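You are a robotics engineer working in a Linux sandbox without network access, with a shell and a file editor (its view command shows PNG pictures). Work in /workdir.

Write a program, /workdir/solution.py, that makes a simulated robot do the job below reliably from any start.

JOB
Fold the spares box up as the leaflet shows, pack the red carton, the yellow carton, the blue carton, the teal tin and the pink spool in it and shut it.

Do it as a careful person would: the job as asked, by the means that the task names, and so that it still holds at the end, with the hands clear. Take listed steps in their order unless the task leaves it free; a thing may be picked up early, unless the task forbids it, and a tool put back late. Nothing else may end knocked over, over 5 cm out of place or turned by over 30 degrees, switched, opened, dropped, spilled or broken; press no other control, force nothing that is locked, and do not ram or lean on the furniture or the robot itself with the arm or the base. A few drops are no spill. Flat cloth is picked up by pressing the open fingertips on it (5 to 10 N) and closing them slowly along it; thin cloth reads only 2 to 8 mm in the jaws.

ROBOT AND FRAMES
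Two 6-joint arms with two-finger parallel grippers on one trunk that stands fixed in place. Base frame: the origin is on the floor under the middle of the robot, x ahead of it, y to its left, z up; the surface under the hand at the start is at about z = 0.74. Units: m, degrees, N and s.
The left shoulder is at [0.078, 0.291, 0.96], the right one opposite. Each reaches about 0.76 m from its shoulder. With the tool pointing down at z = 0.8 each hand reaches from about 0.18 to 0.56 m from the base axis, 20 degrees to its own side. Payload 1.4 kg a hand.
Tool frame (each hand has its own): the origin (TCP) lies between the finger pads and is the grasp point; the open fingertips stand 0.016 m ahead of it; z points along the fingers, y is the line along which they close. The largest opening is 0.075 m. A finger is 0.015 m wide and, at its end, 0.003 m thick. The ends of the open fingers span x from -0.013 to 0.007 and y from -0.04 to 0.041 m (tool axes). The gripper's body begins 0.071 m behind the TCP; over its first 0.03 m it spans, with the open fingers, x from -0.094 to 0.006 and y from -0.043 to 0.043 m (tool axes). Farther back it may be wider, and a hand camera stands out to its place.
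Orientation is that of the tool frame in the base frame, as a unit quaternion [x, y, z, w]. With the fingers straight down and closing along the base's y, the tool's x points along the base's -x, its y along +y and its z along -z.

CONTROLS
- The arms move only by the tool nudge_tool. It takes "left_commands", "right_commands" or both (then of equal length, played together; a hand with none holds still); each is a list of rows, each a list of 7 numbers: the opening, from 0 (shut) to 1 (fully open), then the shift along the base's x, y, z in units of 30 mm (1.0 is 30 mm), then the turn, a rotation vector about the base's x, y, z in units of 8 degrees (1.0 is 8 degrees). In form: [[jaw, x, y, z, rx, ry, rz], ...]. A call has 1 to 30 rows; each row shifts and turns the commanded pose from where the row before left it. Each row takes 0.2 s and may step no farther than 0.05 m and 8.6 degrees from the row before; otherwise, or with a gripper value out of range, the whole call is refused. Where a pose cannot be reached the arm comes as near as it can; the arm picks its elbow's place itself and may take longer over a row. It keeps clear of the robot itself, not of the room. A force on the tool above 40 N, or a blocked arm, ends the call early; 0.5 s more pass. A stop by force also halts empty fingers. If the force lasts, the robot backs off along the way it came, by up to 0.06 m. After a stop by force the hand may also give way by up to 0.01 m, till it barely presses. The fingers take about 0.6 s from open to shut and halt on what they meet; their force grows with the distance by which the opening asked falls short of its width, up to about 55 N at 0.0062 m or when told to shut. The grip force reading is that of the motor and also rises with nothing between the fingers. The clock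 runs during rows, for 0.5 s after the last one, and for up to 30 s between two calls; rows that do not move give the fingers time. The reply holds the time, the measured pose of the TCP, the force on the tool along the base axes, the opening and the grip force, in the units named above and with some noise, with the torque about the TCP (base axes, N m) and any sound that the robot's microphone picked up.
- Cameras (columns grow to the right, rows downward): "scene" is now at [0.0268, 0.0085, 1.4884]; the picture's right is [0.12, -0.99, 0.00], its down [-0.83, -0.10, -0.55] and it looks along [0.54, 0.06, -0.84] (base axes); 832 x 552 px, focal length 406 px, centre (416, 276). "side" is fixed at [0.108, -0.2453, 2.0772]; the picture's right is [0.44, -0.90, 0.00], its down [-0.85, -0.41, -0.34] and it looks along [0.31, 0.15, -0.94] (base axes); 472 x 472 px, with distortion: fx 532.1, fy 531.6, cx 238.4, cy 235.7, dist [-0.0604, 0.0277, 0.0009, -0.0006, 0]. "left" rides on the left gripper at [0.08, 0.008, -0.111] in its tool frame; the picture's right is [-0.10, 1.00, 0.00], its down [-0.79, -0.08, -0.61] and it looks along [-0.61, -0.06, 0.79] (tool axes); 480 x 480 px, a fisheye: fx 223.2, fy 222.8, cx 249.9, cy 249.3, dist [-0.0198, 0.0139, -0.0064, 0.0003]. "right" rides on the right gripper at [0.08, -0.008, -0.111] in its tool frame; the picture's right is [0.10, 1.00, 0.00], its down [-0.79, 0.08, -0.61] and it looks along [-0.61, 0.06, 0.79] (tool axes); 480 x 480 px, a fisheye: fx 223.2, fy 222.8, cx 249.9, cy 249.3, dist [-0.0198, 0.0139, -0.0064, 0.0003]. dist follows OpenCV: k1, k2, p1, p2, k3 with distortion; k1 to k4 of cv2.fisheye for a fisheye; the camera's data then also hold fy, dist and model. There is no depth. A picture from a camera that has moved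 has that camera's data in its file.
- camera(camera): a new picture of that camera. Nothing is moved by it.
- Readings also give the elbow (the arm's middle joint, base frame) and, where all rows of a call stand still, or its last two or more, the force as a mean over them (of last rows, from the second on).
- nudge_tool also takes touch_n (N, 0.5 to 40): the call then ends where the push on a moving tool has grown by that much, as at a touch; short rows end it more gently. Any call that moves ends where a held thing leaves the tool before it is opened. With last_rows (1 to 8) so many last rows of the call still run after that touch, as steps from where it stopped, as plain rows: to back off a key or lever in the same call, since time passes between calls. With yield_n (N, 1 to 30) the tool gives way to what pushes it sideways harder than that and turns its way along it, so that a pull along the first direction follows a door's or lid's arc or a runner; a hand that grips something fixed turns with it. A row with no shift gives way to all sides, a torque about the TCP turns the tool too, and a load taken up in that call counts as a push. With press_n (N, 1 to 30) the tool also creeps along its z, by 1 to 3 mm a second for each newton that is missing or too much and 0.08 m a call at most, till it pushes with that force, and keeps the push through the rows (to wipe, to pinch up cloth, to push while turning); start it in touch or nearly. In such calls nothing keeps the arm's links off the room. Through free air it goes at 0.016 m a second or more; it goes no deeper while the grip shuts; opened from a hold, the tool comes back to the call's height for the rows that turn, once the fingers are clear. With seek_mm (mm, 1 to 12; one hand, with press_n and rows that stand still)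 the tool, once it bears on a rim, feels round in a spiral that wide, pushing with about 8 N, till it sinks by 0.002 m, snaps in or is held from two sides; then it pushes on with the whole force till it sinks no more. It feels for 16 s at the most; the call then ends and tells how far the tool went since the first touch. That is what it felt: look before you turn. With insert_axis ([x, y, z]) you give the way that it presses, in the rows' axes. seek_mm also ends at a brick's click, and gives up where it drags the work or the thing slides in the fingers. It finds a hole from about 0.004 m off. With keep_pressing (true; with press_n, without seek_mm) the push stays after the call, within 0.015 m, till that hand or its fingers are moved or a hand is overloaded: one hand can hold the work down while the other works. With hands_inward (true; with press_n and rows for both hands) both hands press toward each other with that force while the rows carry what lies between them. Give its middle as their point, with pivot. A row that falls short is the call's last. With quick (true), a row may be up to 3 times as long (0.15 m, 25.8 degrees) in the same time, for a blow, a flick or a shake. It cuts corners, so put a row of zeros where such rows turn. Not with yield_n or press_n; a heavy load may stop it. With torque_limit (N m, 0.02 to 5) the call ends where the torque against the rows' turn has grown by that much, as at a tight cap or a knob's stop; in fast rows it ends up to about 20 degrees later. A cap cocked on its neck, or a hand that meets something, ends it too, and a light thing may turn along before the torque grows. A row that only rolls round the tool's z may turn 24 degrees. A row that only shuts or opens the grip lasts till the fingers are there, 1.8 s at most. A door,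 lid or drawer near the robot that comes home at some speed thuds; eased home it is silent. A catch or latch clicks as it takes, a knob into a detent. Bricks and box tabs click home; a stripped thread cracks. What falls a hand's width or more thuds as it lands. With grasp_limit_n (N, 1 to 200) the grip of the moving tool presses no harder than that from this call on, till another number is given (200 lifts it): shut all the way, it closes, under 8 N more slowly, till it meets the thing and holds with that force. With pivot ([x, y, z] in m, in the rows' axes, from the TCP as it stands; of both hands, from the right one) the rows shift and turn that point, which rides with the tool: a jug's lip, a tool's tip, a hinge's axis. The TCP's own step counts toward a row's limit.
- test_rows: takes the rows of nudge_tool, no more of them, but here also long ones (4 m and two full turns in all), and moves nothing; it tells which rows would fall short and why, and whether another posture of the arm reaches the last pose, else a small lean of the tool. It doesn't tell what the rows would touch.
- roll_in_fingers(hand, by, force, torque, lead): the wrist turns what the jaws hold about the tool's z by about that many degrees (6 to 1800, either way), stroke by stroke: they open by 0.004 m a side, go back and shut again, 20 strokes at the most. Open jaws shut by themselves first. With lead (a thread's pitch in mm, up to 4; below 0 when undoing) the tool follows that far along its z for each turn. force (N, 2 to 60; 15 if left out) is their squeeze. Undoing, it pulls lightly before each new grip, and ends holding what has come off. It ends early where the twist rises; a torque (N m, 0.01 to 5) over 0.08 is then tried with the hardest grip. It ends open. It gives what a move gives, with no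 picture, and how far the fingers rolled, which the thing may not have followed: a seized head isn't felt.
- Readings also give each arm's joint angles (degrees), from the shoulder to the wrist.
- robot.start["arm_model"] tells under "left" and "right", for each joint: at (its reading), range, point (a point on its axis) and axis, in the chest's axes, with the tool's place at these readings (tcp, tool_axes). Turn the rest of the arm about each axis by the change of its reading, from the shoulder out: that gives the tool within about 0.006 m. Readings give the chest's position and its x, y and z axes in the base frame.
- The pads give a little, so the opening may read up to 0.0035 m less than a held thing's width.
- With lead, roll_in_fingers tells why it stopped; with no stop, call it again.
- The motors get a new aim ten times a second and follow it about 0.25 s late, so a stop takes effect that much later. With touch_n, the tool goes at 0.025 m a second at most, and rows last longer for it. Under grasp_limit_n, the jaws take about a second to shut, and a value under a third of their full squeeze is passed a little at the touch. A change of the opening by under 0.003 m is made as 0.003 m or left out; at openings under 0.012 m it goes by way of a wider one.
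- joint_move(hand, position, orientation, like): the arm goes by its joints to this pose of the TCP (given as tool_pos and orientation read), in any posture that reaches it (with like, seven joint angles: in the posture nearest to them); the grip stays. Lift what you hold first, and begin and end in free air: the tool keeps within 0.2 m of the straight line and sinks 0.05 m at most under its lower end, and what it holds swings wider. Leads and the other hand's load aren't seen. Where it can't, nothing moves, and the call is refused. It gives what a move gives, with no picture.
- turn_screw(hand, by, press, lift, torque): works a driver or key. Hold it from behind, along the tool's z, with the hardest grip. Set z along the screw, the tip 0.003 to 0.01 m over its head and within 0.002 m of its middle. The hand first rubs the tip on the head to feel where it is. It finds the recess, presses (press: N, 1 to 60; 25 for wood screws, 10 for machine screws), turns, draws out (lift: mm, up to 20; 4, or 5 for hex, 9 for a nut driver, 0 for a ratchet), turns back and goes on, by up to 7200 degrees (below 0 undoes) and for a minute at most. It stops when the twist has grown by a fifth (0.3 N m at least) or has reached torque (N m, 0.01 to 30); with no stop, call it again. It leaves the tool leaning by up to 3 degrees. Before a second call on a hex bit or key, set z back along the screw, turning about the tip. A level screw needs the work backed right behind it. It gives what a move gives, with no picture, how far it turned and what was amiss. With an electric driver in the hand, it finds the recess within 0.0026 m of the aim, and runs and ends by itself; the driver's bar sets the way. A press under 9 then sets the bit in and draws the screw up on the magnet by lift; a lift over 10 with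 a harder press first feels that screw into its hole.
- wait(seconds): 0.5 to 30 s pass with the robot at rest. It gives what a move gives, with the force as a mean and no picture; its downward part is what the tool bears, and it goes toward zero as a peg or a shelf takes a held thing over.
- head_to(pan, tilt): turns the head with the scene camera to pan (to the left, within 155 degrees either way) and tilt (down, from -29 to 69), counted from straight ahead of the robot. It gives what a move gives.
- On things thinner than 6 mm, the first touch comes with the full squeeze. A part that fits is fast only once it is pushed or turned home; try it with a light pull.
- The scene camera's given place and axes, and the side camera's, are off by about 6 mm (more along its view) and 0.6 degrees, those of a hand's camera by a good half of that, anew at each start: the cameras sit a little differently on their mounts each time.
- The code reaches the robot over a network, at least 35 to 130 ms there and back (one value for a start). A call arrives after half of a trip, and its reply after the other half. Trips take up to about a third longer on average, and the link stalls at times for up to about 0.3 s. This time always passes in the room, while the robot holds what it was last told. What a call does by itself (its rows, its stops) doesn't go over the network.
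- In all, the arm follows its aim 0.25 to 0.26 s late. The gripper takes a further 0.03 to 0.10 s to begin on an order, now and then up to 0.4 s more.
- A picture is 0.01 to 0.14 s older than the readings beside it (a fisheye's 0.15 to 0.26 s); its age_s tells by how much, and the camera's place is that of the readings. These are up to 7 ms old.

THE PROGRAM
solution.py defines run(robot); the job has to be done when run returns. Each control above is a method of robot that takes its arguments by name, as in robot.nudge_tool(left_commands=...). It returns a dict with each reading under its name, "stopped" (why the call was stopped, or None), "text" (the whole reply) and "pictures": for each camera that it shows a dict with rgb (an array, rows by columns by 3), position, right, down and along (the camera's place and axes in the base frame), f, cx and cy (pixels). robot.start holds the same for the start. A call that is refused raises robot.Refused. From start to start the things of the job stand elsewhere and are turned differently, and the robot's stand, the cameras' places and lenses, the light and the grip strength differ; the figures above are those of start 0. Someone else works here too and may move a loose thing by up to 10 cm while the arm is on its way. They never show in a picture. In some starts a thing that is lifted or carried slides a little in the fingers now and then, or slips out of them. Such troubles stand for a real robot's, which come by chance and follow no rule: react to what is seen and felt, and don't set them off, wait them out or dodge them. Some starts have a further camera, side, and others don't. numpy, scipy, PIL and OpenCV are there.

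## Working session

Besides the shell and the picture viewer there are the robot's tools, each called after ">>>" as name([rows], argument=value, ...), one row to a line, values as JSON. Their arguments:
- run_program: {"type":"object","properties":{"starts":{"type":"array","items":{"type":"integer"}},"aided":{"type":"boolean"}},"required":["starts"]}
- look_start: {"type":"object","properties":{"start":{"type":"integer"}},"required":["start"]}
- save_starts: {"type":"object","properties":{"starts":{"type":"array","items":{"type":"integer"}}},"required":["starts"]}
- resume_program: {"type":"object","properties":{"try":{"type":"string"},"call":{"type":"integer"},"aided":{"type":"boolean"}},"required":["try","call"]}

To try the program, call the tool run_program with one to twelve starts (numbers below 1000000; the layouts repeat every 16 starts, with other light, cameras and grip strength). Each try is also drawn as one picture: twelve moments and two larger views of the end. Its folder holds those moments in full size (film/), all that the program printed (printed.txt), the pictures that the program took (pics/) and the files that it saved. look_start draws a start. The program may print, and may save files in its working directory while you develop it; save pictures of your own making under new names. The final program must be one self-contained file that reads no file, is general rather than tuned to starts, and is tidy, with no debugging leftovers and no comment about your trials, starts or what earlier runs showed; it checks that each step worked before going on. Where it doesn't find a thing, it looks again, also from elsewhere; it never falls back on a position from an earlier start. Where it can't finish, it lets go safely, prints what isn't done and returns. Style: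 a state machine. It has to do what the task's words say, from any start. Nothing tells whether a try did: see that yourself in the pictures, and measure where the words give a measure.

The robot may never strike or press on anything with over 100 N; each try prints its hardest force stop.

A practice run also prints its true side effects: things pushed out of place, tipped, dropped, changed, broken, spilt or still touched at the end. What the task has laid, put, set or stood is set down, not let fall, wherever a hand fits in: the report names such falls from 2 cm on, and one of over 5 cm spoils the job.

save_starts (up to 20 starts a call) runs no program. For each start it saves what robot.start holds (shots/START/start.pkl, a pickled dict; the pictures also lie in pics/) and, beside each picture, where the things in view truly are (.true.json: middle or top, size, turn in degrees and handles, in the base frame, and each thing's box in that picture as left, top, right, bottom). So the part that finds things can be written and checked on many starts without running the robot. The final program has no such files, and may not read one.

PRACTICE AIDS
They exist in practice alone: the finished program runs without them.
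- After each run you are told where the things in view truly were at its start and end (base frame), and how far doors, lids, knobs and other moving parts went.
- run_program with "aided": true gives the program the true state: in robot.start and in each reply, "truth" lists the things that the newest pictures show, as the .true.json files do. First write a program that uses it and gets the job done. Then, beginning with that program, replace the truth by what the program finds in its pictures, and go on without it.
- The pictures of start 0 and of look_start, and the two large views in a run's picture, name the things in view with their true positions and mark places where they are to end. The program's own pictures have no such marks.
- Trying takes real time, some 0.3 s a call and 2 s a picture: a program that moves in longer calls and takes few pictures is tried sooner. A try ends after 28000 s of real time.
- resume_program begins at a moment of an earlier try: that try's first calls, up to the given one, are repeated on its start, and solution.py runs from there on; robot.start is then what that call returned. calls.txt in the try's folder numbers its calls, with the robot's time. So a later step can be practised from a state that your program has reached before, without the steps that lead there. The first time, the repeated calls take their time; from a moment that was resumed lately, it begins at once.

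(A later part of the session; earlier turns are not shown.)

```bash
cd /workdir && cat exp/lib.py exp/lib2.py
```

```text
def go(tag,h,g,speed=40,rest=0,**o):
    j=DEV.job
    r=j.rig.move({h:[x.moved(j.box) for x in (g if isinstance(g,list) else [g])]},speed,rest,**o)
    if tag: state(tag,h)
    return r
def here(h): return DEV.job.arms[h].goal.moved(inverse(DEV.job.box))
def rise(h,z,**ch):
    g=here(h).but(force=(0,0,0),**ch); go('',h,[g,g.but((0,0,z-g.place[2]))],80)
def look(h,loose={},shift=4,head=True):
    j=DEV.job
    p=j.rig.picture(h); cam=j.arms[h].camera; tip=j.arms[h].at(); names=list(loose)
    def placed(x): return j.box@about((0,0,0),Z*x[0],(x[1],x[2],0))
    def model(x): return [inverse(placed(x))@about(tip,(x[3],x[4],0),Z*x[5])@cam],{**j.angles,**{n:j.angles[n]+d for n,d in zip(names,x[6:])}}
    f=Fit([p],model,[shift/3,shift,shift,.4,.4,1]+list(loose.values()))
    j.box=placed(f.x); j.angles=f.angles
    if head: j.rig.picture('scene')
    log('  look',len(DEV.out)-1-head,f.matched,'%.2f'%f.share,f.x[:6],' '.join('%s %.0f(%.0f)'%(AB[n],f.angles[n],tang(n)) for n in names))
def stages(*fs):
    names=[f.__name__ for f in fs]; k=names.index(DEV.tag)+1 if DEV.tag else 0
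    for f in fs[k:]: f(DEV.job); checkpoint(f.__name__)
def cal(j):
    j.survey(); j.calibrate(); j.rig.face(apply(j.box,(0,-40,0))); j.rig.picture('scene')
def drag(h,at,R,shift,N=8):
    j=DEV.job; g=Goal(at,R,70)
    go('',h,g.but((0,0,70)),150,free=True); go('',h,g.but((0,0,-2)),60); g=g.but(force=(0,0,-N)); go('',h,g)
    go('drag',h,g.but(shift,force=g.force+0.45*N*unit(shift)),60,rest=2); rise(h,70)
    j.box=j.box@pose(position=shift); look(h,shift=12)
def ratchet(h,name,L,along,sign,target,tilt=45,N=24):
    """one stage"""
    j=DEV.job; P=PANELS[name]; A=j.arms[h]; rest=j.angles[name]; out=P.outward
    c=P.hinge+np.abs(P.axis)*along+Z*1.5
    R0=np.array([np.cross(-sign*out,-Z),-sign*out,-Z]).T
    first=rest<3
    a=14 if first else min(69-L*cos(rest),L+7)
    def G(phi,w,o=None,N=N,side=0): return Goal(c-out*(a+2.7),turn(P.axis*phi)@R0,w if o is None else o,(0,sign*(w/2+2.7),15.5),-Z*N-out*side)
    w0=min(75,a+L*cos(rest)+8); p0=-3.5 if first else -1
    go('',h,G(0,w0,N=0).but(Z*70),150,free=True,grasp_limit_n=200)
    go('',h,G(p0,w0,N=0).but(Z*7),70,rest=2)
    go('',h,[G(p0,w0,N=0).but(-Z*1.5),G(p0,w0)],30)
    s=L*sin(rest-p0)-a*sin(p0)-2.5
    def width(phi,th): return a*cos(phi)+L*cos(th-phi)+1.5*sin(th-phi)-1.5*sin(phi) if th<90+phi else (a*sin(th)+1.5-1.5*cos(th))/sin(th-phi)
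    def stick(phi): return phi+90-acos((s+a*sin(phi))/L)
    if rest<55:
        go('sq',h,G(p0,width(p0,rest),0,side=4),rest=6,grasp_limit_n=13)
        for phis,S in (((5,),14),((12,),15),((20,),16),((30,),16.1),((tilt,),16.2)):
            go(f'p{phis[-1]} exp{stick(phis[-1]):.0f}',h,[G(p,min(A.width,width(p,stick(p))),0,side=5) for p in phis],grasp_limit_n=S if rest<15 else 12)
        w=A.width; phi=tilt
        go('end',h,G(phi,w,0),rest=2); w=A.width
    else:
        r=L-15; path=[G(p0,width(p0,rest))]
        for th in list(range(int(rest)+10,target-4,10))+[target]:
            phi=min(tilt,atan(r*sin(th),a+r*cos(th)),(th-rest)*1.0); w=width(phi,th); path.append(G(phi,w))
        k=len(path)//2
        go('mid',h,path[:k],grasp_limit_n=200); go('mid',h,path[k:-2]); go('end',h,path[-2:],rest=3)
    go('',h,G(phi*0.7,75),rest=2,grasp_limit_n=200)
    go('',h,[G(phi*0.5,75,N=0),G(0,75,N=0).but(Z*70)],70,rest=1)
    j.angles[name]=tang(name)+3
    look(h,{name:8})

def soft(v): return np.maximum(v,0)
def family(names):
    out=set(names)
    for n,p in PANELS.items():
        if p.parent in out: out.add(n)
    return out
def card_gap(j,balls,moving=()):
    fr=panel_frames(j.angles); skip=family(moving); gap=np.full(balls.shape[:-1],999.)
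    for n,P in PANELS.items():
        if n in skip or apply(fr[n],np.c_[P.corners,np.zeros(len(P.corners))])[:,2].max()<12: continue
        q=apply(inverse(j.box@fr[n]),balls)
        gap=np.minimum(gap,np.linalg.norm(q-np.clip(q,(*P.corners.min(0),0),(*P.corners.max(0),3)),axis=-1)-RADII)
    return gap
def body_gap(b):
    out=np.minimum(np.maximum(b[...,0]-169,np.abs(b[...,1])-436),np.hypot(b[...,0]-60,np.abs(b[...,1])-300)-140)
    up=b[...,2]-875
    return (np.hypot(soft(out),soft(up))+np.minimum(np.maximum(out,up),0)-RADII).min(1)
def faults(j,paths,moving=()):
    if 'box' in paths:
        paths=dict(paths); old=j.box; j.box=paths.pop('box'); f=faults(j,paths,moving); fr=panel_frames(j.angles)
        c=np.vstack([apply(j.box@fr[n],np.c_[P.corners,np.zeros(len(P.corners))]) for n,P in PANELS.items()])
        f['box']=soft(vec(190-c[:,0].min(),c[:,0].max()-600,c[:,1].max()-20))/2; j.box=old; return f
    f={}; B={}
    for h,goals in paths.items():
        A=j.arms[h]; goals=[g.moved(j.box) for g in goals]; q,aim=A.postures(goals)
        f[h[0]+'up']=soft(6-room(A.joints_for(goals[0].but(Z*max(0,TABLE_Z+70-goals[0].place[2])).tool[None])))
        w=[g.opening for g in goals]; b=A.balls(q,w,A.errors); B[h]=b,A.balls(aim,w,0*A.errors)
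        f[h[0]+'joint']=soft(9-np.minimum(room(q),room(aim)+4))
        f[h[0]+'nod']=1.5*soft(q[:,3]+A.errors[3]+6-NOD_STOP)
        f[h[0]+'deck']=0.5*soft(np.maximum(12-body_gap(b),15-body_gap(B[h][1])))
        f[h[0]+'table']=0.5*soft(TABLE_Z+18-(b[:,:-10,2]-RADII[:-10]).min(1))
        g=card_gap(j,b,moving); f[h[0]+'card']=0.4*soft(np.maximum(14-g[:,:-10].min(1),6-g[:,-10:].min(1)))
    if len(B)==2:
        for k,(l,r) in enumerate(zip(B['left'],B['right'])): f[f'arms{k}']=0.25*soft(32-(np.linalg.norm(l[:,:,None]-r[:,None],axis=-1)-RADII-RADII[:,None]).min((1,2)))
    return f
def choose(make,nominal,scale,options=((),),moving=(),quiet=False,most=150):
    j=DEV.job; nominal,scale=vec(*nominal),vec(*scale); best=None
    for opt in options:
        def res(x): return np.concatenate([x,x**3/4,*faults(j,make(*opt,*(nominal+scale*x)),moving).values()])
        r=least_squares(res,np.full(len(scale),.1),diff_step=None,max_nfev=25,ftol=1e-2,xtol=1e-3)
        if best is None or r.cost<best[0]: best=(r.cost,opt,nominal+scale*r.x)
    paths=make(*best[1],*best[2])
    if not quiet: log('  plan',make.__name__,'%.1f'%best[0],best[1],I(best[2]),{k:round(float(v.max()),1) for k,v in faults(j,paths,moving).items() if v.max()>.5})
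    assert best[0]<most,'no plan'
    return paths
def upright(yaw,lean=(0,0)):
    """jaws' y axis at bearing 90+yaw, camera at bearing 180+yaw; body leans toward lean (degrees along u,v)"""
    return turn(np.cross(Z,(*lean[:2],0)))@stance(yaw)
def jaw(sign,w): return vec(0,sign*w/2,15.5)
def height(j):
    fr=panel_frames(j.angles)
    return max(apply(fr[n],np.c_[P.corners,np.zeros(len(P.corners))])[:,2].max() for n,P in PANELS.items())
def hover(g,top=None):
    g=g.but(force=(0,0,0)); top=top or max(height(DEV.job),25)+22
    return g.but(Z*max(0,top-apply(g.tool,hand_points(g.opening))[:,2].min()))
def leeway(j,h,q,w):
    A,O=j.arms[h],j.arms[other(h)]; b=A.balls(q,np.full(len(q),w),A.errors); o=O.balls(O.joints[None],[O.width],O.errors)
    return np.min([(np.linalg.norm(b[:,:,None]-o[:,None],axis=-1)-RADII-RADII[:,None]).min((1,2))-30,body_gap(A.balls(q,np.full(len(q),w),0*A.errors))-15,
        card_gap(j,b).min(1)-14,(b[...,2]-RADII).min(1)-TABLE_Z-38,3*(room(q)-3)],axis=0)
def travel(h,g,speed=150,top=None):
    j=DEV.job; A=j.arms[h]; a=here(h)
    up=hover(a,top)
    while up.place[2]>a.place[2] and room(A.posture(up.moved(j.box)))<3: up=up.but(-Z*5)
    if up.place[2]>a.place[2]+3: go('',h,[a.but(force=(0,0,0)),up],90)
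    fly(h,hover(g,top),speed)
def fly(h,g,speed=150):
    j=DEV.job; A=j.arms[h]; g=g.moved(j.box); q0,q1=A.aim,A.posture(g); w=max(g.opening,A.width)
    need=min(0,leeway(j,h,np.array([q0,q1]),w).min()-3); rnd=np.random.default_rng(0); best=(-1e9,None,0)
    for k in range(150):
        via=(q0+q1)/2+rnd.normal(0,1,6)*min(k,25)
        gap=leeway(j,h,np.vstack([np.linspace(q0,via,12),np.linspace(via,q1,12)]),w).min()
        if gap>best[0]: best=(gap,via,k)
        if gap>=need: break
    if k or need<-8: log('  route',h,best[2],'%.0f %.0f'%(best[0],need))
    T=A.true_tool(best[1],A.errors)
    j.rig.move({h:[Goal(apply(T,TIP),T[:3,:3],g.opening),g]},speed,free=True)
def seen(h,names=()):
    j=DEV.job; A=j.arms[h]; p=j.rig.picture(h); cam=inverse(j.box)@A.camera; tip=apply(inverse(j.box),A.at())
    ang={**j.angles,**{n:tang(n) for n in names}}
    f=Fit([p],lambda x:([about(tip,x[:3],x[3:])@cam],ang),[2,2,2,6,6,5])
    T=f.cameras[0]@inverse(A.mount(A.errors)); j.rig.picture('scene')
    log('     seen',f.matched,'%.2f'%f.share,f.x,'tips',*[apply(T,jaw(s,A.width)) for s in (1,-1)],'tilt %.1f'%(90-acos(T[2,1])))
def park(h): travel(h,PARKED[h].moved(inverse(DEV.job.box)))
def settle(h,g,n=2,tol=1.0,axes=(1,1,1),tag=''):
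    j=DEV.job; A=j.arms[h]
    for k in range(n):
        e=(g.place-apply(inverse(j.box),A.at(g.anchor)))*axes
        if np.linalg.norm(e)<tol: break
        go(tag,h,here(h).but(e),rest=1)
def hold(h,g):
    travel(h,g); go('',h,[g.but(Z*8,force=(0,0,0))],80); go('hold',h,[g.but(-Z*1.5,force=(0,0,0)),g],30)
def look2(h,loose={},shift=12,quiet=False):
    j=DEV.job; A=j.arms[h]; names=list(loose)
    if not quiet: j.rig.picture('scene')
    p=j.rig.picture(h); A.joints=A.solve(p.pose@inverse(A.nominal_mount)); cam=A.camera; tip=A.at()
    for n in loose: j.angles[n]=tang(n)
    def placed(x): return j.box@about((0,0,0),Z*x[0],(x[1],x[2],0))
    def drift(x): return about(tip,(x[3],x[4],0),Z*x[5])
    def model(x): return [inverse(placed(x))@drift(x)@cam],{**j.angles,**{n:j.angles[n]+d for n,d in zip(names,x[6:])}}
    f=Fit([p],model,[shift/4,shift,shift,.25,.25,1]+list(loose.values()))
    ang=f.angles
    if names: f=Fit([p],model,[shift/4,shift,shift,.25,.25,1]+[.1]*len(names))
    j.box=placed(f.x)
    if not quiet or f.share<.6: log('  look',len(DEV.out)-1,f.matched,'%.2f'%f.share,I(f.x[:6]),' '.join('%s %.0f(%.0f)'%(AB[n],ang[n],tang(n)) for n in names))
def dragto(h,at,x,y,yaw=None,N=14):
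    j=DEV.job; new=pose(j.box[:3,:3] if yaw is None else turn(Z*yaw),(x,y,TABLE_Z)); M=inverse(j.box)@new
    def dragging(yaw,lu,lv):
        g=Goal(at,upright(yaw,lu*vec(cos(yaw),sin(yaw))),70,force=-Z*N); return {h:[g,g.moved(M)]}
    a,b=choose(dragging,(0,0,0),(60,15,15))[h]
    hold(h,a); go('drag',h,b.but(force=b.force+0.4*N*unit(b.place-a.place)),60,rest=2); j.box=new; rise(h,80); look2(h)
def pinch(h,name,L,target=0,along=0,a0=16,N=22,names=None,tilt=23):
    j=DEV.job; P=PANELS[name]; A=j.arms[h]; out=P.outward; c=P.hinge+np.abs(P.axis)*along+Z*1.5; names=names or [name]; rest=max(0,j.angles[name])
    def G(sign,lean,al,phi,a,w,N=N,side=0,less=0):
        R=upright(wrap(bearing(-sign*out)-90),lean*P.axis)
        return Goal(c+al*P.axis-out*(a+2.7)+Z*6*abs(sin(lean)),turn(P.axis*phi)@R,w-less,jaw(sign,w+5.4),-Z*N-out*side)
    got=[]; span=L*cos(rest)+1.5*sin(rest); a=min(a0 if rest<2 else 44,68-span); w=a+max(span,2); p0=-atan(3,w)-0.7 if rest<12 else 0
    def pinching(*p): got[:]=p; return {h:[G(*p,p0,a,75),G(*p,tilt,a,35)]}
    choose(pinching,(0,0),(12,10),((1,),(-1,)),[name],quiet=True)
    def H(*p,**k): return G(*got,*p,**k)
    w0=min(75,w+12); g=H(p0,a+(w0-w)/2-1,w0,N=0); travel(h,g)
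    z=Z*(9+L*sin(rest)); go('',h,g.but(z),70,rest=2); look2(h,{n:4 for n in names},5,True); go('',h,g.but(z),rest=1)
    settle(h,g.but(z)); d=here(h).place-g.place-z; d[2]=0
    go('',h,[g.but(d-Z*1.5),H(p0,a,w,N=0).but(d-Z*1.5),H(p0,a,w)],30)
    if rest<31:
        go('',h,H(p0,a,w,side=2,less=8),rest=6,grasp_limit_n=12)
        for k,phi in enumerate([p for p in (4,10,16,23,31,40) if p<=tilt]):
            w=A.width; go(f'p{phi}'*(k%2),h,H(phi,a,w-1,side=3,less=7),grasp_limit_n=13+k/10)
            if A.grip<2.5: log('   lost at',phi); break
    else:
        s=L*sin(rest)-2; path=[]
        for th in list(range(int(rest)+10,int(target)-4,10))+[target]:
            ph=np.arange(0,tilt+.1); phi=ph[np.abs(L*sin(np.minimum(th-ph,90))-a*sin(ph)-s).argmin()] if th<110 else tilt
            phi=min(tilt,(th-rest)*tilt/max(40,110-rest),atan((L-8)*sin(th),a+(L-8)*cos(th)))
            w=a*cos(phi)+L*cos(th-phi)+1.5*sin(th-phi)-1.5*sin(phi) if th<90+phi else (a*sin(th)+1.5+1.5*cos(th))/sin(th-phi)
            path.append(H(phi,a,w,side=3,less=1))
        go('mid',h,path[:len(path)//2],grasp_limit_n=200); go('top',h,path[len(path)//2:],rest=2)
    go('',h,H(phi*0.6,a,75),50,rest=1,grasp_limit_n=200)
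    go('',h,[H(phi*0.4,a,75,N=0),H(0,a,75,N=0).but(Z*75)],70,rest=1)
    look2(h,{n:8 for n in names})
def fold(h,name,L,want,along=0):
    j=DEV.job
    for k in range(7):
        if j.angles[name]>want-4: break
        pinch(h,name,L,want/0.62+13,along)
def other(h): return HANDS[h=='left']
def level(h,g,tag=''):
    """lowers the hand from above g till it touches; returns how far above g it then reads"""
    j=DEV.job; A=j.arms[h]
    for depth in (3,7,11):
        go('',h,g.but(-Z*depth,force=(0,0,0)),30,rest=1); z=apply(inverse(j.box),A.at(g.anchor))[2]-g.place[2]
        if z+depth>2.8: break
    log('   level %.1f'%z,depth,I(A.force)); return z
def sweep(h,name,L,target,along0,hold0,T=240,holdscale=(25,25),H=9):
    j=DEV.job; P=PANELS[name]; A=j.arms[h]; e=P.outward; rest=j.angles[name]; w=45; got=[]; r=0.72*L
    def G(sign,along,lam,lean,th,f=1):
        R=turn(-P.axis*lam)@upright(wrap(bearing(sign*e)-90),lean*P.axis); c=P.hinge+np.abs(P.axis)*along
        d=e*cos(th)+Z*sin(th); n=np.cross(P.axis,d); t=e*sin(lam)+Z*cos(lam)
        if th<90-lam:
            edge=c+L*d-1.5*n; z=min(r,L*(sin(th)-sin(rest))+max(1,L*sin(rest)-10))
            place=edge-t*(edge[2]-z)/t[2]
        else: place=c+r*d-1.5*n
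        k=np.interp(th,(55,90),(0,1)); F=(1-k)*(-e*H*np.interp(rest,(25,60),(1,.6))+Z*np.interp(th,(rest,rest+10,45),(0,4,1)))+k*np.interp(th,(135,145,165),(T/r,14,26))*n
        return Goal(place,R,w,jaw(sign,w),f*F)
    def sweeping(sign,along,lam,lean,hu,hv,hy,hl):
        got[:]=sign,along,lam,lean
        return {h:[G(*got,t) for t in (rest,90,target)]+[hover(G(*got,90),70),hover(G(*got,rest).but(e*9))],other(h):[Goal(vec(hu,hv,3)+np.abs(P.axis)*(along-along0),upright(hy,-hl*vec(cos(hy),sin(hy))),60,force=-Z*24+4*e)]}
    Hd=choose(sweeping,(along0,12,0,*hold0,-50,15),(25,6,15,*holdscale,40,20),((1,),(-1,)),[name])[other(h)][0]
    S=G(*got,rest,0).but(e*9); park(h); hold(other(h),Hd); travel(h,S)
    go('',h,S.but(Z*15),60,rest=2); look2(h,{name:4},5,True); go('',h,[S.but(Z*15),S.but(Z*15),S.but(Z*6)],40)
    dz=Z*(level(h,S.but(-Z*S.place[2])) if S.place[2]<5 else 0)
    def K(t,f=1): return G(*got,t,f).but(dz*np.interp(t,(60,120),(1,.5)))
    go('in',h,[S.but(dz),K(rest,0),K(rest)],40,rest=1)
    ths=list(np.arange(rest+8,target-4,9))+[target]
    go('mid',h,[K(t) for t in ths if t<max(60,rest+18)]); go('140',h,[K(t) for t in ths if 140>t>=max(60,rest+18)]+[K(140)]); go('150',h,K(150)); go('158',h,K(158)); go('top',h,K(target),rest=2)
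    back=0.62*(target-15.5)-15
    go('',h,[K(t,f) for t,f in zip(np.linspace(target,back,6),(.8,.6,.4,.2,0,0))],60)
    rise(h,75); look2(h,{n:8 for n in family([name])}); park(h); park(other(h))
    assert j.angles[name]>back, 'sweep failed'
SEE=False

def holder(u,v,yaw,lean,N=16): return Goal((u,v,3),upright(yaw,-lean*vec(cos(yaw),sin(yaw))),60,force=-Z*N)
def ear(h,name,target,hold0):
    for k in range(3):
        if DEV.job.angles[name]>83: return
        stroke(h,name,target,hold0)
    assert DEV.job.angles[name]>80
def stroke(h,name,target,hold0):
    j=DEV.job; P=PANELS[name]; A=j.arms[h]; rest=j.angles[name]; su=np.sign(P.corners[0,0]); e=P.outward; got=[]; side=j.angles[P.parent]
    def G(flip,pitch,th,w=0):
        F=panel_frames({P.parent:np.interp(th,(rest,rest+40),(side,89)),name:th})[name]
        R=turn(Z*pitch)@np.array([np.cross(flip*Z,-su*X),flip*Z,-su*X]).T
        r,depth=(45,17) if R[:,0]@e>0 else (34,24)
        return Goal(vec(su*(149.5-depth),P.hinge[1],1.5)+e*r,R,w).moved(F)
    def earing(flip,end,pitch,*H):
        got[:]=flip,pitch; gs=[G(*got,t,20) for t in np.linspace(rest,end,5)]
        return {h:gs+[gs[0].but(Z*36),gs[2].but(Z*36)],other(h):[holder(*H)]}
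    for end in (target,70,40):
        try: H=choose(earing,(0,*hold0),(12,25,12,40,20),((1,end),(-1,end)),[P.parent],most=12)[other(h)][0]; break
        except AssertionError: pass
    S=G(*got,rest,36); U=S.but(-S.axes[:,2]*38); hold(other(h),H); travel(h,U,top=U.place[2]-4); go('',h,U,rest=1); look2(h,{name:4},5,True); go('',h,[U,S],70)
    go('grip',h,G(*got,rest),rest=3,grasp_limit_n=40)
    go('top',h,[G(*got,t) for t in np.linspace(rest,end,12)],90,rest=2)
    back=0.62*(end-21)
    go('',h,[G(*got,t) for t in np.linspace(end,back,6)]+[G(*got,back,24)],90,rest=2,grasp_limit_n=200)
    S=G(*got,back,24); go('',h,S.but(-S.axes[:,2]*38),rest=1); look2(h,{name:8}); park(h); park(other(h))
def lift(h,name,L,target,hold0,T=240,H=9,lam0=20,names=(),hscale=(25,25,40,20)):
    """long lever"""
    j=DEV.job; P=PANELS[name]; A=j.arms[h]; e=P.outward; rest=max(0,j.angles[name]); w=30; got=[]
    def G(sign,along,lam,lean,th,f=1):
        lam=lam-(np.interp(th,(0,20,50,80),(0,12,12,0)) if rest<1 else 0); R=turn(-P.axis*lam)@upright(wrap(bearing(sign*e)-90),lean*P.axis); c=P.hinge+np.abs(P.axis)*along
        d=e*cos(th)+Z*sin(th); n=np.cross(P.axis,d); t=e*sin(lam)+Z*cos(lam)
        s=np.interp(th,(50,80),(min(10,L*sin(rest)),14))
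        place=c+L*d-1.5*n-s*(t if th<90-lam else d)
        F=-e*np.interp(th,(15,45,80),(H,3,0))+np.interp(th,(rest,rest+15),(0,T/L))*n
        return Goal(place,R,w,jaw(sign,w),f*F)
    def lifting(sign,along,lam,lean,*Hd):
        got[:]=sign,along,lam,lean
        return {h:[G(*got,t) for t in (rest,50,target)]+[hover(G(*got,rest).but(e*9))],other(h):[holder(*Hd,24).but(force=-Z*24+4*e)]}
    Hd=choose(lifting,(0,lam0,0,*hold0),(12,6,8,*hscale),((1,),(-1,)),[name])[other(h)][0]
    S=G(*got,rest,0).but(e*9); park(h); hold(other(h),Hd); travel(h,S)
    go('',h,S.but(Z*15),60,rest=2); look2(h,{name:4},5,True); go('',h,[S.but(Z*15),S.but(Z*15),S.but(Z*6)],40)
    dz=Z*(level(h,S.but(-Z*S.place[2])) if S.place[2]<5 else 0)
    def K(t,f=1): return G(*got,t,f).but(dz)
    dn=-Z*5*(rest<1); go('in',h,[S.but(dz,force=dn),K(rest,0).but(force=dn),K(rest).but(force=K(rest).force+dn-2*e)],40,rest=1)
    go('a',h,[K(t) for t in (8,14)],25); go('b',h,[K(t) for t in (22,30,38,46)]); go('top',h,[K(t) for t in np.linspace(54,target,6)],rest=2)
    back=0.62*(target-15.5)-15
    go('',h,[K(t,f) for t,f in zip(np.linspace(target,back,6),(.8,.6,.4,.2,0,0))],60)
    rise(h,110); look2(h,{n:8 for n in [name,*names]}); park(h); park(other(h))
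    return j.angles[name]>back
def roll(h,hold0,r=28):
    j=DEV.job; A=j.arms[h]; rest=j.angles['front']; i0=j.angles['inner']; got=[]
    def G(sign,along,lam,lean,fw,psi):
        top=min(90,.6*(psi-i0)); F=panel_frames({'front':fw,'top':top,'inner':psi-top})['inner']; n=F[:3,2]
        R=turn(-X*lam)@upright(90-90*sign,-lean*X)
        p=apply(F,(along,147.5+r,0))
        if fw+psi<90: p=apply(F,(along,194,0))-Z*(46.5-r)
        w=44 if psi<90 else min(44,93-p[1]+np.interp(psi,(90,120),(3,-1)))
        f=n*np.interp(psi-i0,(0,10,25),(0,4,280/r))
        if psi>90: f[1]=-3
        elif psi>i0: f[1]=min(f[1],-3)
        return Goal(p,R,w,jaw(-sign,w+np.interp(psi,(80,100),(5.4,0))),f)
    def rolling(sign,along,lam,lean,*Hd):
        got[:]=sign,along,lam,lean
        return {h:[G(*got,*a) for a in ((rest,i0),(91,i0+25),(91,90),(91,180))]+[G(*got,rest,i0).but((0,12,45))],other(h):[holder(*Hd,24).but(force=-Z*24+4*Y)]}
    Hd=choose(rolling,(0,0,0,*hold0),(12,4,15,25,25,40,20),((1,),(-1,)),['front'])[other(h)][0]
    S=G(*got,rest,i0).but(Y*12,force=(0,0,0)); park(h); hold(other(h),Hd); travel(h,S); look2(h,{'front':4},5,True)
    go('up',h,[S,G(*got,rest,i0)]+[G(*got,t,i0+10) for t in np.linspace(rest+20,88,4)],50)
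    go('p70',h,[G(*got,90,p) for p in (40,55,70)],35); g=G(*got,90,100); go('p100',h,[G(*got,90,85),g],35)
    def D(z,w,N): return Goal((g.place[0],93-w,z),g.axes,w,jaw(-got[0],w),(0,-3,-N))
    go('d14',h,[D(30,37,6),D(14,34,6)],35,rest=1); go('w12',h,[D(12,22,4),D(11,12,3)],25,rest=1)
    go('squeeze',h,D(10,10,2).but(opening=0,force=-2*Z),rest=5); j.rig.picture('scene'); log('    ',truth())
    go('open',h,D(10,10,0).but(opening=30,force=(0,0,0)),rest=2,grasp_limit_n=200)
    rise(h,110); look2(h,{n:8 for n in ('front','top','inner','near side','far side')}); park(h); park(other(h)); j.rig.picture('scene'); j.rig.picture('left'); log(truth())
```

```bash
cd /workdir && cat exp/e10.py exp/e12.py exp/e8.py; cat dev/harness.py
```

```text
def p1(j): pass
def s1(j):
    j.arms['right'].errors=vec(1,.5,.1,3.6,3.3,-.8,0,.1,.1,.4,.8,5.4,.4,-.7,.5,24,5.8,2.5)
    sweep('right','far side',49.5,166,-20,(-50,5))
def s2(j): sweep('right','near side',49.5,166,10,(50,35))
def e1(j): dragto('right',(0,-30,3),395,-225); park('right'); ear('right','far back ear',163,(0,120,-45,15)); ear('right','near back ear',163,(0,120,-45,15))
def e2(j): ear('right','far front ear',163,(-50,170,-45,15)); ear('right','near front ear',163,(50,170,-45,15))
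def f0(j): pinch('right','inner',46.5,names=['top','inner'],tilt=40,a0=5); log(truth())
def f1(j):
    j.angles['front']=(j.angles['top']*53+j.angles['inner']*46)/102
    assert lift('left','front',102.5,95,(0,-30,45,20),names=['top','inner'],lam0=18,H=6)
def f2(j): roll('left',(0,-50,45,20))
def tab():
    a={n:tang(n) for n in ('front','top','inner')}; log('    tab',a,apply(panel_frames(a)['inner'],(0,197,1.5)))
def f3(j):
    h='right'; j.arms[h].aim_here(75)
    def G(lam,z,w,F=(0,0,0)): return Goal((0,96-w/2+(w>15)*12,z),turn(-X*lam)@upright(0,-8*X),w,force=F)
    travel(h,G(0,60,60)); look2(h,{'top':5,'inner':5},8); tab()
    go('down',h,[G(0,60,60),G(-3,12,60)],50,rest=1); tab()
    go('sq',h,[G(-7,12,12),G(-7,12,10,(0,0,-8)).but(opening=0)],30,rest=5); tab()
    go('25',h,G(-7,12,10,(0,0,-25)).but(opening=0),30,rest=2); tab()
    for lim in (20,13,8): go(f'lim{lim}',h,G(-7,8,10,(0,0,-25)).but(opening=0),rest=4,grasp_limit_n=lim); tab()
    go('open',h,G(-3,8,30),rest=2,grasp_limit_n=200); tab(); rise(h,85)
    g=Goal((0,86,53),upright(90,-8*X),0)
    def pressing(yaw,l): return {h:[g.but(axes=upright(yaw,-l*X),force=-25*Z)]}
    g=choose(pressing,(8,),(10,),((90,),(-90,)),['front'])[h][0].but(force=(0,0,0))
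    go('',h,g.but(Z*20,opening=30),90,rest=2); look2(h,{},8); go('',h,g.but(Z*12),rest=3); settle(h,g.but(Z*12)); g=here(h).but(-Z*12); go('',h,g)
    for N in (10,20,30): go(f'press{N}',h,g.but(force=-Z*N),rest=2); tab()
    rise(h,110,opening=60); look2(h,{'top':5,'inner':5},5); tab(); park(h)
def lever(h,name,L,along,tilt=38,N=24):
    j=DEV.job; P=PANELS[name]; A=j.arms[h]; out=P.outward; c=P.hinge+np.abs(P.axis)*along+Z*1.5; rest=max(0,j.angles[name]); got=[]
    def G(sign,lean,phi,a,w,N=N,side=0,less=0):
        R=upright(wrap(bearing(-sign*out)-90),lean*P.axis)
        return Goal(c-out*(a+2.7)+Z*6*abs(sin(lean)),turn(P.axis*phi)@R,w-less,jaw(sign,w+5.4),-Z*N-out*side)
    span=max(2,L*cos(rest)+1.5*sin(rest)); over=rest>48
    a=6 if rest<3 else min(66-span,56); w=a+span; p0=-atan(3,w)-2 if rest<15 else 0
    if rest<3: tilt=26
    r=0.7*L
    def K(th):
        tip=vec(a+r*cos(th)+1.5*sin(th),r*sin(th)-1.5*cos(th)-1.5)
        return G(*got,bearing(tip),a,np.linalg.norm(tip),side=3,less=1)
    if over: tilt=32
    def levering(*p): got[:]=p; return {h:[G(*p,p0,a,75),G(*p,tilt,a,35)]}
    choose(levering,(0,),(12,),((1,),(-1,)),[name],quiet=True)
    def H(*p,**k): return G(*got,*p,**k)
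    w0=min(75,w+12); g=H(p0,a,w0,N=0); travel(h,g)
    z=Z*(9+L*sin(rest)); go('',h,g.but(z),70,rest=2); look2(h,{name:4},5,True); go('',h,g.but(z),rest=1)
    settle(h,g.but(z)); d=here(h).place-g.place-z; d[2]=0
    go('',h,[g.but(d-Z*1.5),H(p0,a,w0,N=6).but(d-Z*1.5),H(p0,a,w,N=6).but(d-Z*1.5),H(p0,a,w)],30)
    if not over:
        go('',h,H(p0,a,w,side=0,less=8),rest=6,grasp_limit_n=14)
        for k,phi in enumerate(np.linspace(p0,tilt,9)[1:]):
            w=A.width; go(f'p{phi:.0f}'*(k==3),h,H(phi,a,w-1-rest/12,side=2.5 if rest<6 else 4,less=7),grasp_limit_n=(17 if rest<6 else 13)+k/10)
            if A.width<a*cos(phi) or rest<3 and A.grip<2.5: log('   lost at',phi); break
        w=A.width
    else:
        path=[]
        for th in np.linspace(rest,115,6)[1:]:
            phi=np.interp(th,(rest,115),(0,30)); path.append(H(phi,a,a*cos(phi)+L*cos(th-phi)+1.5*sin(th-phi)-1.5*sin(phi),side=3,less=1))
        go('115',h,path,grasp_limit_n=200); go('145',h,[K(t) for t in (125,135,145)]); g=K(163); w=g.opening; phi=15
        tip=jaw(-got[0],w); g=g.but(place=apply(g.tool,tip),anchor=tip,axes=H(12,a,w).axes,force=-Z*20); go('top',h,g,rest=2)
        go('',h,[K(140),K(115)],50)
    go('',h,H(phi*0.6,a,75),50,rest=1,grasp_limit_n=200)
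    go('',h,[H(phi*0.4,a,75,N=0),H(0,a,75,N=0).but(Z*75)],70,rest=1)
    look2(h,{name:8})
def wing(name,L,along,want):
    for k in range(6):
        if DEV.job.angles[name]>want: break
        lever('right',name,L,along,N=14 if DEV.job.angles[name]>30 else 22)
def d2(j): dragto('right',(0,-170,3),425,-120)
def w1(j): wing('near wing',42,-240,85)
def w1b(j): wing('near wing',42,-240,85)
def w2(j): dragto('right',(0,-150,3),335,-130); wing('far wing',42,-240,85)
def w3(j): wing('flap',39.5,0,48)
def main(j): stages(p1,s1,s2,e1,e2,f0,f1,f2,f3,d2,w1,w1b,w2,w3)
def f3(j): pass
def spot(x,y,yaw): return pose(turn(Z*yaw),(x,y,TABLE_Z))
def carry(h,new):
    j=DEV.job; g=here(h); j.box=new; go('carry',h,g,60,rest=1)
def m1(j):
    h='right'; g=Goal((0,88,22),upright(0,-8*X),40); travel(h,g); look2(h,{},8); go('',h,[hover(g),g],60); go('grip',h,g.but(opening=0),rest=4,grasp_limit_n=30)
    carry(h,spot(400,-110,-10)); go('',h,g,rest=2,grasp_limit_n=200); rise(h,90); look2(h,{},8); park(h)
    h='left'
    def gripping(v,l): return {h:[Goal((-102,v,20),upright(-90,l*Y),36)]}
    g=choose(gripping,(60,30),(5,8),moving=['near side','front'])[h][0]; travel(h,g); look2(h,{},8); go('',h,[hover(g),g],60); go('grip',h,g.but(opening=0),rest=4,grasp_limit_n=40)
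def pusher(R,lam,E,L=211.5,s=25,f=1):
    F=panel_frames({'back':min(E,90),'lid':max(E-90,0)})['lid']; edge=apply(F,(0,-141-L,0)); d=-F[:3,1]; t=vec(0,-sin(lam),cos(lam))
    if E<90-lam: return Goal(edge-s*t,R,40,(5.5,0,15.5),f*1.1/cos(90-E-lam)*vec(0,cos(lam),sin(lam)))
    return Goal(edge-s*d,R,40,(5.5,0,15.5),f*260/(L-s)*F[:3,2])
def l1(j):
    h='right'; got=[]
    def raising(lam,p):
        got[:]=upright(-90,(-p,-lam)),lam; return {h:[pusher(*got,E) for E in (12,40,70,90,112)],'left':[here('left')]}
    choose(raising,(35,0),(6,10),moving=['back'])
    H=here('left'); go('tip','left',H.moved(about((0,93,0),-X*10)),rest=2)
    S=pusher(*got,16,f=0); travel(h,S.but(-Y*30),top=100); j.rig.picture('scene'); go('',h,[S.but(-Y*30),S],60)
    j.rig.move({'left':H.but(force=-5*Z).moved(j.box),h:pusher(*got,24).moved(j.box)},60)
    go('50',h,[pusher(*got,E) for E in (32,40,50)],100); go('90',h,[pusher(*got,E) for E in (60,70,80,90)],100); go('135',h,[pusher(*got,E) for E in (100,112)],100,rest=2)
    j.rig.picture('scene'); log(truth())
    go('',h,[pusher(*got,E,f=0) for E in (105,90,75,60,45,35)],120); look2(h,{'back':8,'lid':8},5)

def bend(name,point,direction,configs,release,gam0=(25,8),yaw0=-30,flips=((1,),(-1,))):
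    j=DEV.job; h='right'; got=[]; H=here('left')
    def G(flip,gam,up,c,w=0):
        c={**j.angles,**c}; c['back']+=up*np.interp(c[name],(100,150),(0,1))
        t=direction(gam); R=np.array([np.cross(flip*Z,t),flip*Z,t]).T
        return Goal(vec(*point(R),1.5),R,w).moved(panel_frames({**j.angles,**c})[name])
    def between(a,b,step=14):
        a={**j.angles,**a}; b={**j.angles,**b}; n=int(max(abs(a[k]-b[k]) for k in a)/step)+1
        return [{k:a[k]+(b[k]-a[k])*(i+1)/n for k in a} for i in range(n)]
    def way(cs,step=14): return [c for a,b in zip(cs,cs[1:]) for c in between(a,b,step)]
    coarse=[{}]+way([{},*configs,release],40)
    def bending(flip,gam,up,x,y,yaw):
        got[:]=flip,gam,up; gs=[G(*got,c,20) for c in coarse]
        return {h:gs+[g.but(-g.axes[:,2]*30) for g in (gs[0],gs[-1])],'left':[H],'box':spot(x,y,yaw)}
    P=choose(bending,(gam0[0],10,*j.box[:2,3],yaw0),(gam0[1],20,40,40,20),flips,['back','near side','front'],most=40)
    carry('left',P['box'])
    S=G(*got,{},44); U=S.but(-S.axes[:,2]*38); fly(h,U); go('',h,U,rest=1); look2(h,{'back':5,'lid':5,name:4},5)
    S=G(*got,{},44); go('',h,[S.but(-S.axes[:,2]*38),S],70)
    go('grip',h,G(*got,{}),rest=4,grasp_limit_n=40)
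    for a,b in zip([{},*configs],configs): go('at',h,[G(*got,c) for c in way([a,b])],90,rest=1)
    j.rig.picture(h); j.rig.picture('scene'); log(truth())
    go('',h,[G(*got,c) for c in way([configs[-1],release])]+[G(*got,release,24)],90,rest=2,grasp_limit_n=200)
    S=G(*got,release,24); go('',h,S.but(-S.axes[:,2]*34),rest=1); look2(h,{'back':5,'lid':5,name:8}); away()
def away(): fly('right',PARKED['right'].moved(inverse(DEV.job.box)))
def flapgrip(configs,release): bend('flap',lambda R:(0,-334),lambda g:Y*cos(g)+X*sin(g),configs,release,(15,25),-15)
def wingstroke(name,target):
    su=np.sign(PANELS[name].corners[0,0])
    bend(name,lambda R:(su*(126 if R[0,0]*su<0 else 132),-270),lambda g:Y*cos(g)-su*X*sin(g),[{name:120},{name:target}],{name:98},flips=((su,),))
def l2(j): away(); flapgrip([dict(back=48,lid=25),dict(back=38,lid=72)],dict(back=37,lid=35))
def w1(j): wingstroke('near wing',158)
def w2(j): wingstroke('far wing',158)

def fl(j): flapgrip([dict(back=25,lid=15,flap=40),dict(back=16,lid=15,flap=100),dict(back=10,lid=12,flap=141)],dict(back=20,lid=15,flap=86))
def letgo(j):
    carry('left',spot(405,-100,-5)); go('','left',here('left').but(opening=30,force=(0,0,0)),rest=2,grasp_limit_n=200); rise('left',80); look2('left',{'back':5,'lid':5,'flap':5},10)
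def shutter(E,r,f=1,lam=35):
    R=upright(-90,(0,-lam))
    if E<=55: return pusher(R,lam,E,172,22,f)
    F=panel_frames({'back':min(E-15,90),'lid':max(E-90,15)})['lid']
    return Goal(apply(F,(0,-141-r,0)),R,40,(5.5,0,15.5),f*260/r*(F[:3,2]+.3*F[:3,1]))

def w3(j): wingstroke('far wing',168); wingstroke('near wing',168)
SLOT={'red carton':(0,-38,44,22),'blue carton':(62,-38,42,22),'yellow carton':(-62,-38,40,22),'pink spool':(42,38,54,16),'teal tin':(-45,38,42,22)}
def pk(j):
    h='left'
    for name,(u,v,w,H) in 2*list(SLOT.items()):
        j.rig.picture('scene'); t=DEV.T[name]; c=apply(inverse(j.box),1000*np.array(t['centre'])); c[2]=4; yaw=wrap(t['yaw']-bearing(j.box[:3,0])+90,180)-90; rnd='carton' not in name
        if c[1]<90: continue
        def packing(flip,lean,a,b):
            A=Goal(c,stance((-60+a if rnd else yaw+flip),lean),w+20); B=Goal((u,v,7),stance(-90+b*rnd,lean),w+8)
            return {h:[A,B,A.but(Z*65),B.but(Z*65)]}
        A,B=choose(packing,(15,0,0),(12,40,20),((0,),(180,)),['floor'])[h][:2]
        travel(h,A); go('',h,A.but(Z*30),rest=1); go('',h,A,60); go('pick',h,A.but(opening=0),rest=4,grasp_limit_n=10)
        go('',h,[A.but(Z*65,opening=0),B.but(Z*65,opening=0)],100); go('put',h,B.but(opening=0),60,rest=1); go('',h,B,rest=2); rise(h,80)
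    look2(h,{},5); j.rig.picture('scene'); log([I(apply(inverse(j.box),1000*np.array(DEV.T[n]['centre']))) for n in SLOT])

def cup(E,r,w=0,f=1,lam=32):
    R=upright(0,(-5,-lam)); a=jaw(1,w+5.4*(E<140))
    if E<=55: return pusher(R,lam-9,E,172,22,f).but(anchor=a,opening=w)
    F=panel_frames({'back':min(E-15,90),'lid':max(E-90,15)})['lid']
    return Goal(apply(F,(0,-141-r,0)),R,w,a,f*200/r*(F[:3,2]+.2*F[:3,1]))
def c1(j):
    g=Goal((0,90,30),upright(0,-20*X),50); travel('left',g); look2('left',{},6); go('','left',g,60); go('grip','left',g.but(opening=0),rest=4,grasp_limit_n=30)
    h='right'; S=cup(j.angles['back']+j.angles['lid']-4,150,f=0); fly(h,S.but(-Y*40)); go('',h,S)
    go('90',h,[cup(E,150) for E in (45,55,65,78,90)],90); go('105',h,cup(105,125),60,rest=1)
    go('','left',g,rest=2); go('off','left',[g.but(Z*35),Goal((0,150,100),upright(0,(-15,35)),0)],80)
    for E,r,w in ((120,105,40),(130,85,70),(142,65,75),(157,52,75)): go(str(E),h,cup(E,r,w),60,rest=1)
    j.rig.picture('left'); j.rig.picture('right'); j.rig.picture('scene'); log(truth())
def c2(j):
    R=upright(0,(-15,35)); w=28
    def T(L,th,f=1):
        v=-91.5+172*sin(L); z=52.6+172*cos(L); low=v+1.5+20*cos(th+L-90)
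        return Goal((0,low,z-(v-low+w*R[1,1])*cos(L)/sin(L)+w*R[2,1]),R,w,jaw(1,w),(0,-f*(th-75)/15,-1.5*f))
    def S(L,f=0): return cup(90+L,48/sin(L),56).but(force=(0,1.5+f,-3.5))
    go('cup','right',S(63,1),rest=1)
    go('','left',T(74,55,0).but((0,0,35)),80,rest=1); go('t','left',T(74,55,0),50,rest=1); settle('left',T(74,55,0),tag='s')
    go('fold','left',T(74,116),30,rest=1);  j.rig.picture('left')
    go('82','left',[T(78,113),T(82,110)],30,rest=1); j.rig.picture('left')
    go('r','right',S(84,1),30,rest=1)
    go('off','left',T(82,90,f=0).but((0,25,35))); j.rig.picture('left')
    go('90','right',S(91).but(force=(0,2.5,-7)),20,rest=2);
    go('','left',here('left').but((0,70,40))); rise('right',150); state(''); j.rig.call('wait',seconds=10); j.rig.picture('left'); j.rig.picture('scene'); log(truth())
def main(j): stages(f3,m1,l1,l2,w1,w2,w3,fl,letgo,pk,c1,c2)
def s1(j): pass
def s2(j): sweep('right','near side',49.5,145,10,(50,35))
def e1(j): ear('right','far back ear',145,(0,120,-45,15)); ear('right','near back ear',145,(0,120,-45,15))
def e2(j): ear('right','far front ear',145,(-50,170,-45,15)); ear('right','near front ear',145,(50,170,-45,15))
def lift(h,name,L,target,hold0,T=240,H=9,lam0=20,names=(),hscale=(25,25,40,20)):
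    """long lever"""
    j=DEV.job; P=PANELS[name]; A=j.arms[h]; e=P.outward; rest=max(0,j.angles[name]); w=30; got=[]
    def G(sign,along,lam,lean,th,f=1):
        lam=lam-(np.interp(th,(0,20,50,80),(0,12,12,0)) if rest<1 else 0); R=turn(-P.axis*lam)@upright(wrap(bearing(sign*e)-90),lean*P.axis); c=P.hinge+np.abs(P.axis)*along
        d=e*cos(th)+Z*sin(th); n=np.cross(P.axis,d); t=e*sin(lam)+Z*cos(lam)
        s=np.interp(th,(50,80),(min(10,L*sin(rest)),14))
        place=c+L*d-1.5*n-s*(t if th<90-lam else d)
        F=-e*np.interp(th,(15,45,80),(H,3,0))+np.interp(th,(rest,rest+15),(0,T/L))*n
        return Goal(place,R,w,jaw(sign,w),f*F)
    def lifting(sign,along,lam,lean,*Hd):
        got[:]=sign,along,lam,lean
        return {h:[G(*got,t) for t in (rest,50,target)]+[hover(G(*got,rest).but(e*9))],other(h):[holder(*Hd,24).but(force=-Z*24+4*e)]}
    Hd=choose(lifting,(0,lam0,0,*hold0),(12,6,8,*hscale),((1,),(-1,)),[name])[other(h)][0]
    S=G(*got,rest,0).but(e*9); park(h); hold(other(h),Hd); travel(h,S)
    go('',h,S.but(Z*15),60,rest=2); look2(h,{name:4},5,True); go('',h,[S.but(Z*15),S.but(Z*15),S.but(Z*6)],40)
    dz=Z*(level(h,S.but(-Z*S.place[2])) if S.place[2]<5 else 0)
    def K(t,f=1): return G(*got,t,f).but(dz)
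    dn=-Z*5*(rest<1); go('in',h,[S.but(dz,force=dn),K(rest,0).but(force=dn),K(rest).but(force=K(rest).force+dn-2*e)],40,rest=1)
    go('a',h,[K(t) for t in (8,14)],25); go('b',h,[K(t) for t in (22,30,38,46)]); go('top',h,[K(t) for t in np.linspace(54,target,6)],rest=2)
    back=0.62*(target-15.5)-15
    go('',h,[K(t,f) for t,f in zip(np.linspace(target,back,6),(.8,.6,.4,.2,0,0))],60)
    rise(h,110); look2(h,{n:8 for n in [name,*names]}); park(h); park(other(h))
    return j.angles[name]>back
def roll(h,hold0,r=28):
    j=DEV.job; A=j.arms[h]; rest=j.angles['front']; i0=j.angles['inner']; got=[]
    def G(sign,along,lam,lean,fw,psi):
        top=min(90,.6*(psi-i0)); F=panel_frames({'front':fw,'top':top,'inner':psi-top})['inner']; n=F[:3,2]
        R=turn(-X*lam)@upright(90-90*sign,-lean*X)
        p=apply(F,(along,147.5+r,0))
        if fw+psi<90: p=apply(F,(along,194,0))-Z*(46.5-r)
        w=44 if psi<90 else min(44,93-p[1]+np.interp(psi,(90,120),(3,-1)))
        f=n*np.interp(psi-i0,(0,10,25),(0,4,280/r))
        if psi>90: f[1]=-3
        elif psi>i0: f[1]=min(f[1],-3)
        return Goal(p,R,w,jaw(-sign,w+np.interp(psi,(80,100),(5.4,0))),f)
    def rolling(sign,along,lam,lean,*Hd):
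        got[:]=sign,along,lam,lean
        return {h:[G(*got,*a) for a in ((rest,i0),(91,i0+25),(91,90),(91,180))]+[G(*got,rest,i0).but((0,12,45))],other(h):[holder(*Hd,24).but(force=-Z*24+4*Y)]}
    Hd=choose(rolling,(0,0,0,*hold0),(12,4,15,25,25,40,20),((1,),(-1,)),['front'])[other(h)][0]
    S=G(*got,rest,i0).but(Y*12,force=(0,0,0)); park(h); hold(other(h),Hd); travel(h,S); look2(h,{'front':4},5,True)
    go('up',h,[S,G(*got,rest,i0)]+[G(*got,t,i0+10) for t in np.linspace(rest+20,88,4)],50)
    settle(h,G(*got,88,i0+10),axes=(0,0,1),tag='set'); dz=Z*(here(h).place-G(*got,88,i0+10).place)[2]
    for ps in ((40,55),(70,),(85,100),(115,130),(145,160),(170,180)):
        go(f'psi{ps[-1]}',h,[G(*got,90,p).but(dz*np.interp(p,(50,100),(1,0))) for p in ps],35); j.rig.picture('scene'); log('    want',I(G(*got,90,ps[-1]).place))
    go('squeeze',h,G(*got,91,180).but(opening=0),rest=3,grasp_limit_n=35); j.rig.picture('scene'); log('    ',truth())
    g=G(*got,91,180).but(force=(0,0,0),opening=30); go('open',h,g,rest=2,grasp_limit_n=200)
    rise(h,110); look2(h,{n:8 for n in ('front','top','inner','near side','far side')}); park(h); park(other(h)); j.rig.picture('scene'); log(truth())
def e3(j):
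    j.arms['right'].errors=vec(1,.5,.1,3.6,3.3,-.8,0,.1,.1,.4,.8,5.4,.4,-.7,.5,24,5.8,2.5)
    park('left'); park('right'); ear('right','near front ear',145,(50,170,-45,15))
def f0(j): pinch('left','inner',46.5,names=['top','inner']); log(truth())
def f00(j): park('left'); pinch('right','inner',46.5,names=['top','inner'],tilt=40,a0=5); log(truth())
def f1(j):
    j.angles['front']=(j.angles['top']*53+j.angles['inner']*46)/102
    assert lift('left','front',102.5,95,(0,-30,45,20),names=['top','inner'],lam0=18,H=6)
def f2(j): roll('left',(0,-50,45,20))
def main(j): stages(s1,s2,e1,e2,e3,f0,f00,f1,f2)

# ================= development harness
import pickle, base64, zlib, traceback
np.set_printoptions(precision=1,suppress=True,linewidth=200)
LOG=open('log.txt','w')
def log(*a): print(*a,file=LOG,flush=True)
TN={'right side':'near side','left side':'far side','right front ear':'near front ear','left front ear':'far front ear','right back ear':'near back ear','left back ear':'far back ear','front wall':'front','wall top':'top','inner wall':'inner','back wall':'back','lid':'lid','right lid wing':'near wing','left lid wing':'far wing','lid flap':'flap'}
AB={'near side':'Sn','far side':'Sf','near front ear':'FEn','far front ear':'FEf','near back ear':'BEn','far back ear':'BEf','front':'FW','top':'WT','inner':'IW','back':'BW','lid':'L','near wing':'Wn','far wing':'Wf','flap':'Fl'}
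class DEV:
    n=0; tag=None; out=[]; T={}; cur={}; last=None; job=None; trace=[]; calls=[]
def I(v): return '['+' '.join('%d'%round(x) for x in v)+']'
def tang(n): return [t['now'] for k,t in DEV.T.items() if TN.get(k[11:])==n][0]
def truth():
    b=DEV.cur.get('spares box')
    return ' '.join('%s=%.0f'%(AB[TN[n[11:]]],t['now']) for n,t in sorted(DEV.cur.items()) if 'now' in t and abs(t['now'])>0.9)+(' box%s %d%s'%(I(1000*np.array(b['centre'])-[0,0,741.5]),wrap(b['yaw']+180),' tilt%d'%b['tilt'] if b['tilt'] else '') if b else '')
def infer(c):
    b=c.get('spares box') or DEV.T.get('spares box'); p='spares box '
    if not b or b['tilt']>1: return
    B=inverse(pose(turn(Z*(b['yaw']+180)),1000*np.array(b['centre'])))
    obs=[(apply(B,1000*np.array(c[p+n][k]))[1:],L) for n,k,L in (('lid flap','pivot',172),('lid','centre',86),('left lid wing','centre',89),('right lid wing','centre',89)) if p+n in c and ('wing' not in n or abs(c[p+n]['now'])<2)]
    if not obs: return
    def f(x): return np.r_[np.concatenate([o-vec(-91.5-49.5*cos(x[0])-L*cos(x.sum()),49.5*sin(x[0])+L*sin(x.sum())) for o,L in obs]),[10*(v-c[p+n]['now']) for v,n in zip(x,('back wall','lid')) if p+n in c]]
    for v,n in zip(least_squares(f,[50,40]).x,('back wall','lid')): c.setdefault(p+n,dict(now=v,guess=True))
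def state(tag,*hands):
    j=DEV.job
    log(DEV.n,tag,*['%s%s F%s w%.1f g%.0f'%(h[0].upper(),apply(inverse(j.box),j.arms[h].at(j.arms[h].goal.anchor)),I(j.arms[h].force@j.box[:3,:3]),j.arms[h].width,j.arms[h].grip) for h in hands],truth())
_call=Rig.call
def call(self,control,**kw):
    DEV.n+=1
    r=_call(self,control,**kw)
    if 'truth' in r: DEV.cur={t['name']:t for t in r['truth']}; infer(DEV.cur); DEV.T.update(DEV.cur)
    if control=='camera':
        j=DEV.job; c=kw['camera']
        DEV.out.append(dict(r,n=DEV.n,T=dict(DEV.T),last=DEV.last,box=j.box,angles=dict(j.angles),cam=j.arms[c].camera if c in j.arms else None,head=j.head_error,tools={h:(a.tool,a.width) for h,a in j.arms.items()}))
    else:
        DEV.last=r
        ex=[l for l in r['text'].split('\n') if not l.startswith(('time_s','left_','right_','chest','head','left joints','right joints'))]
        if ex: log('   !',DEV.n,[e[:150] for e in ex if not e.startswith('stops so')])
        DEV.calls.append((DEV.n,control,kw,{k:v for k,v in r.items() if k!='pictures'}))
    return r
Rig.call=call
_play=Rig.play
def play(self,tracks,options):
    r=_play(self,tracks,options)
    for h,t in tracks.items(): DEV.trace.append((h,np.array([x[0] for x in t]),self.arms[h].joints,t[-1][1].force))
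    return r
Rig.play=play
def plain(o):
    if isinstance(o,(Goal,Arm)): return ('#obj',type(o).__name__,plain(vars(o)))
    if isinstance(o,dict): return {k:plain(v) for k,v in o.items()}
    return o
def unplain(o):
    if isinstance(o,tuple) and len(o)==3 and isinstance(o[0],str) and o[0]=='#obj':
        x=object.__new__(globals()[o[1]]); vars(x).update(unplain(o[2])); return x
    if isinstance(o,dict): return {k:unplain(v) for k,v in o.items()}
    return o
def checkpoint(tag):
    pickle.dump(dict(n=DEV.n,tag=tag,T=DEV.T,job=plain({k:v for k,v in vars(DEV.job).items() if k!='rig'}),rig={k:v for k,v in vars(DEV.job.rig).items() if k not in('robot','arms','heard')}),open(f'ck_{DEV.n}.pkl','wb'))
    log('CHECKPOINT',DEV.n,tag,'t=%.0f'%(DEV.last or {}).get('time_s',0))
def run(robot):
    if RESUME:
        s=pickle.loads(zlib.decompress(base64.b64decode(RESUME))); j=object.__new__(Job); vars(j).update(unplain(s['job']))
        j.rig=object.__new__(Rig); vars(j.rig).update(s['rig'],robot=robot,arms=j.arms,heard=''); DEV.n=s['n']; DEV.T=s['T']; DEV.tag=s['tag']
    else: j=Job(robot)
    DEV.job=j
    try: main(j)
    except Exception as e: log(' < '.join(f'{f.name}:{f.lineno}' for f in traceback.extract_tb(e.__traceback__)[:0:-1]),repr(e))
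    pickle.dump(DEV.out,open('out.pkl','wb')); pickle.dump(DEV.calls,open('calls.pkl','wb')); pickle.dump(DEV.trace,open('trace.pkl','wb'))
```

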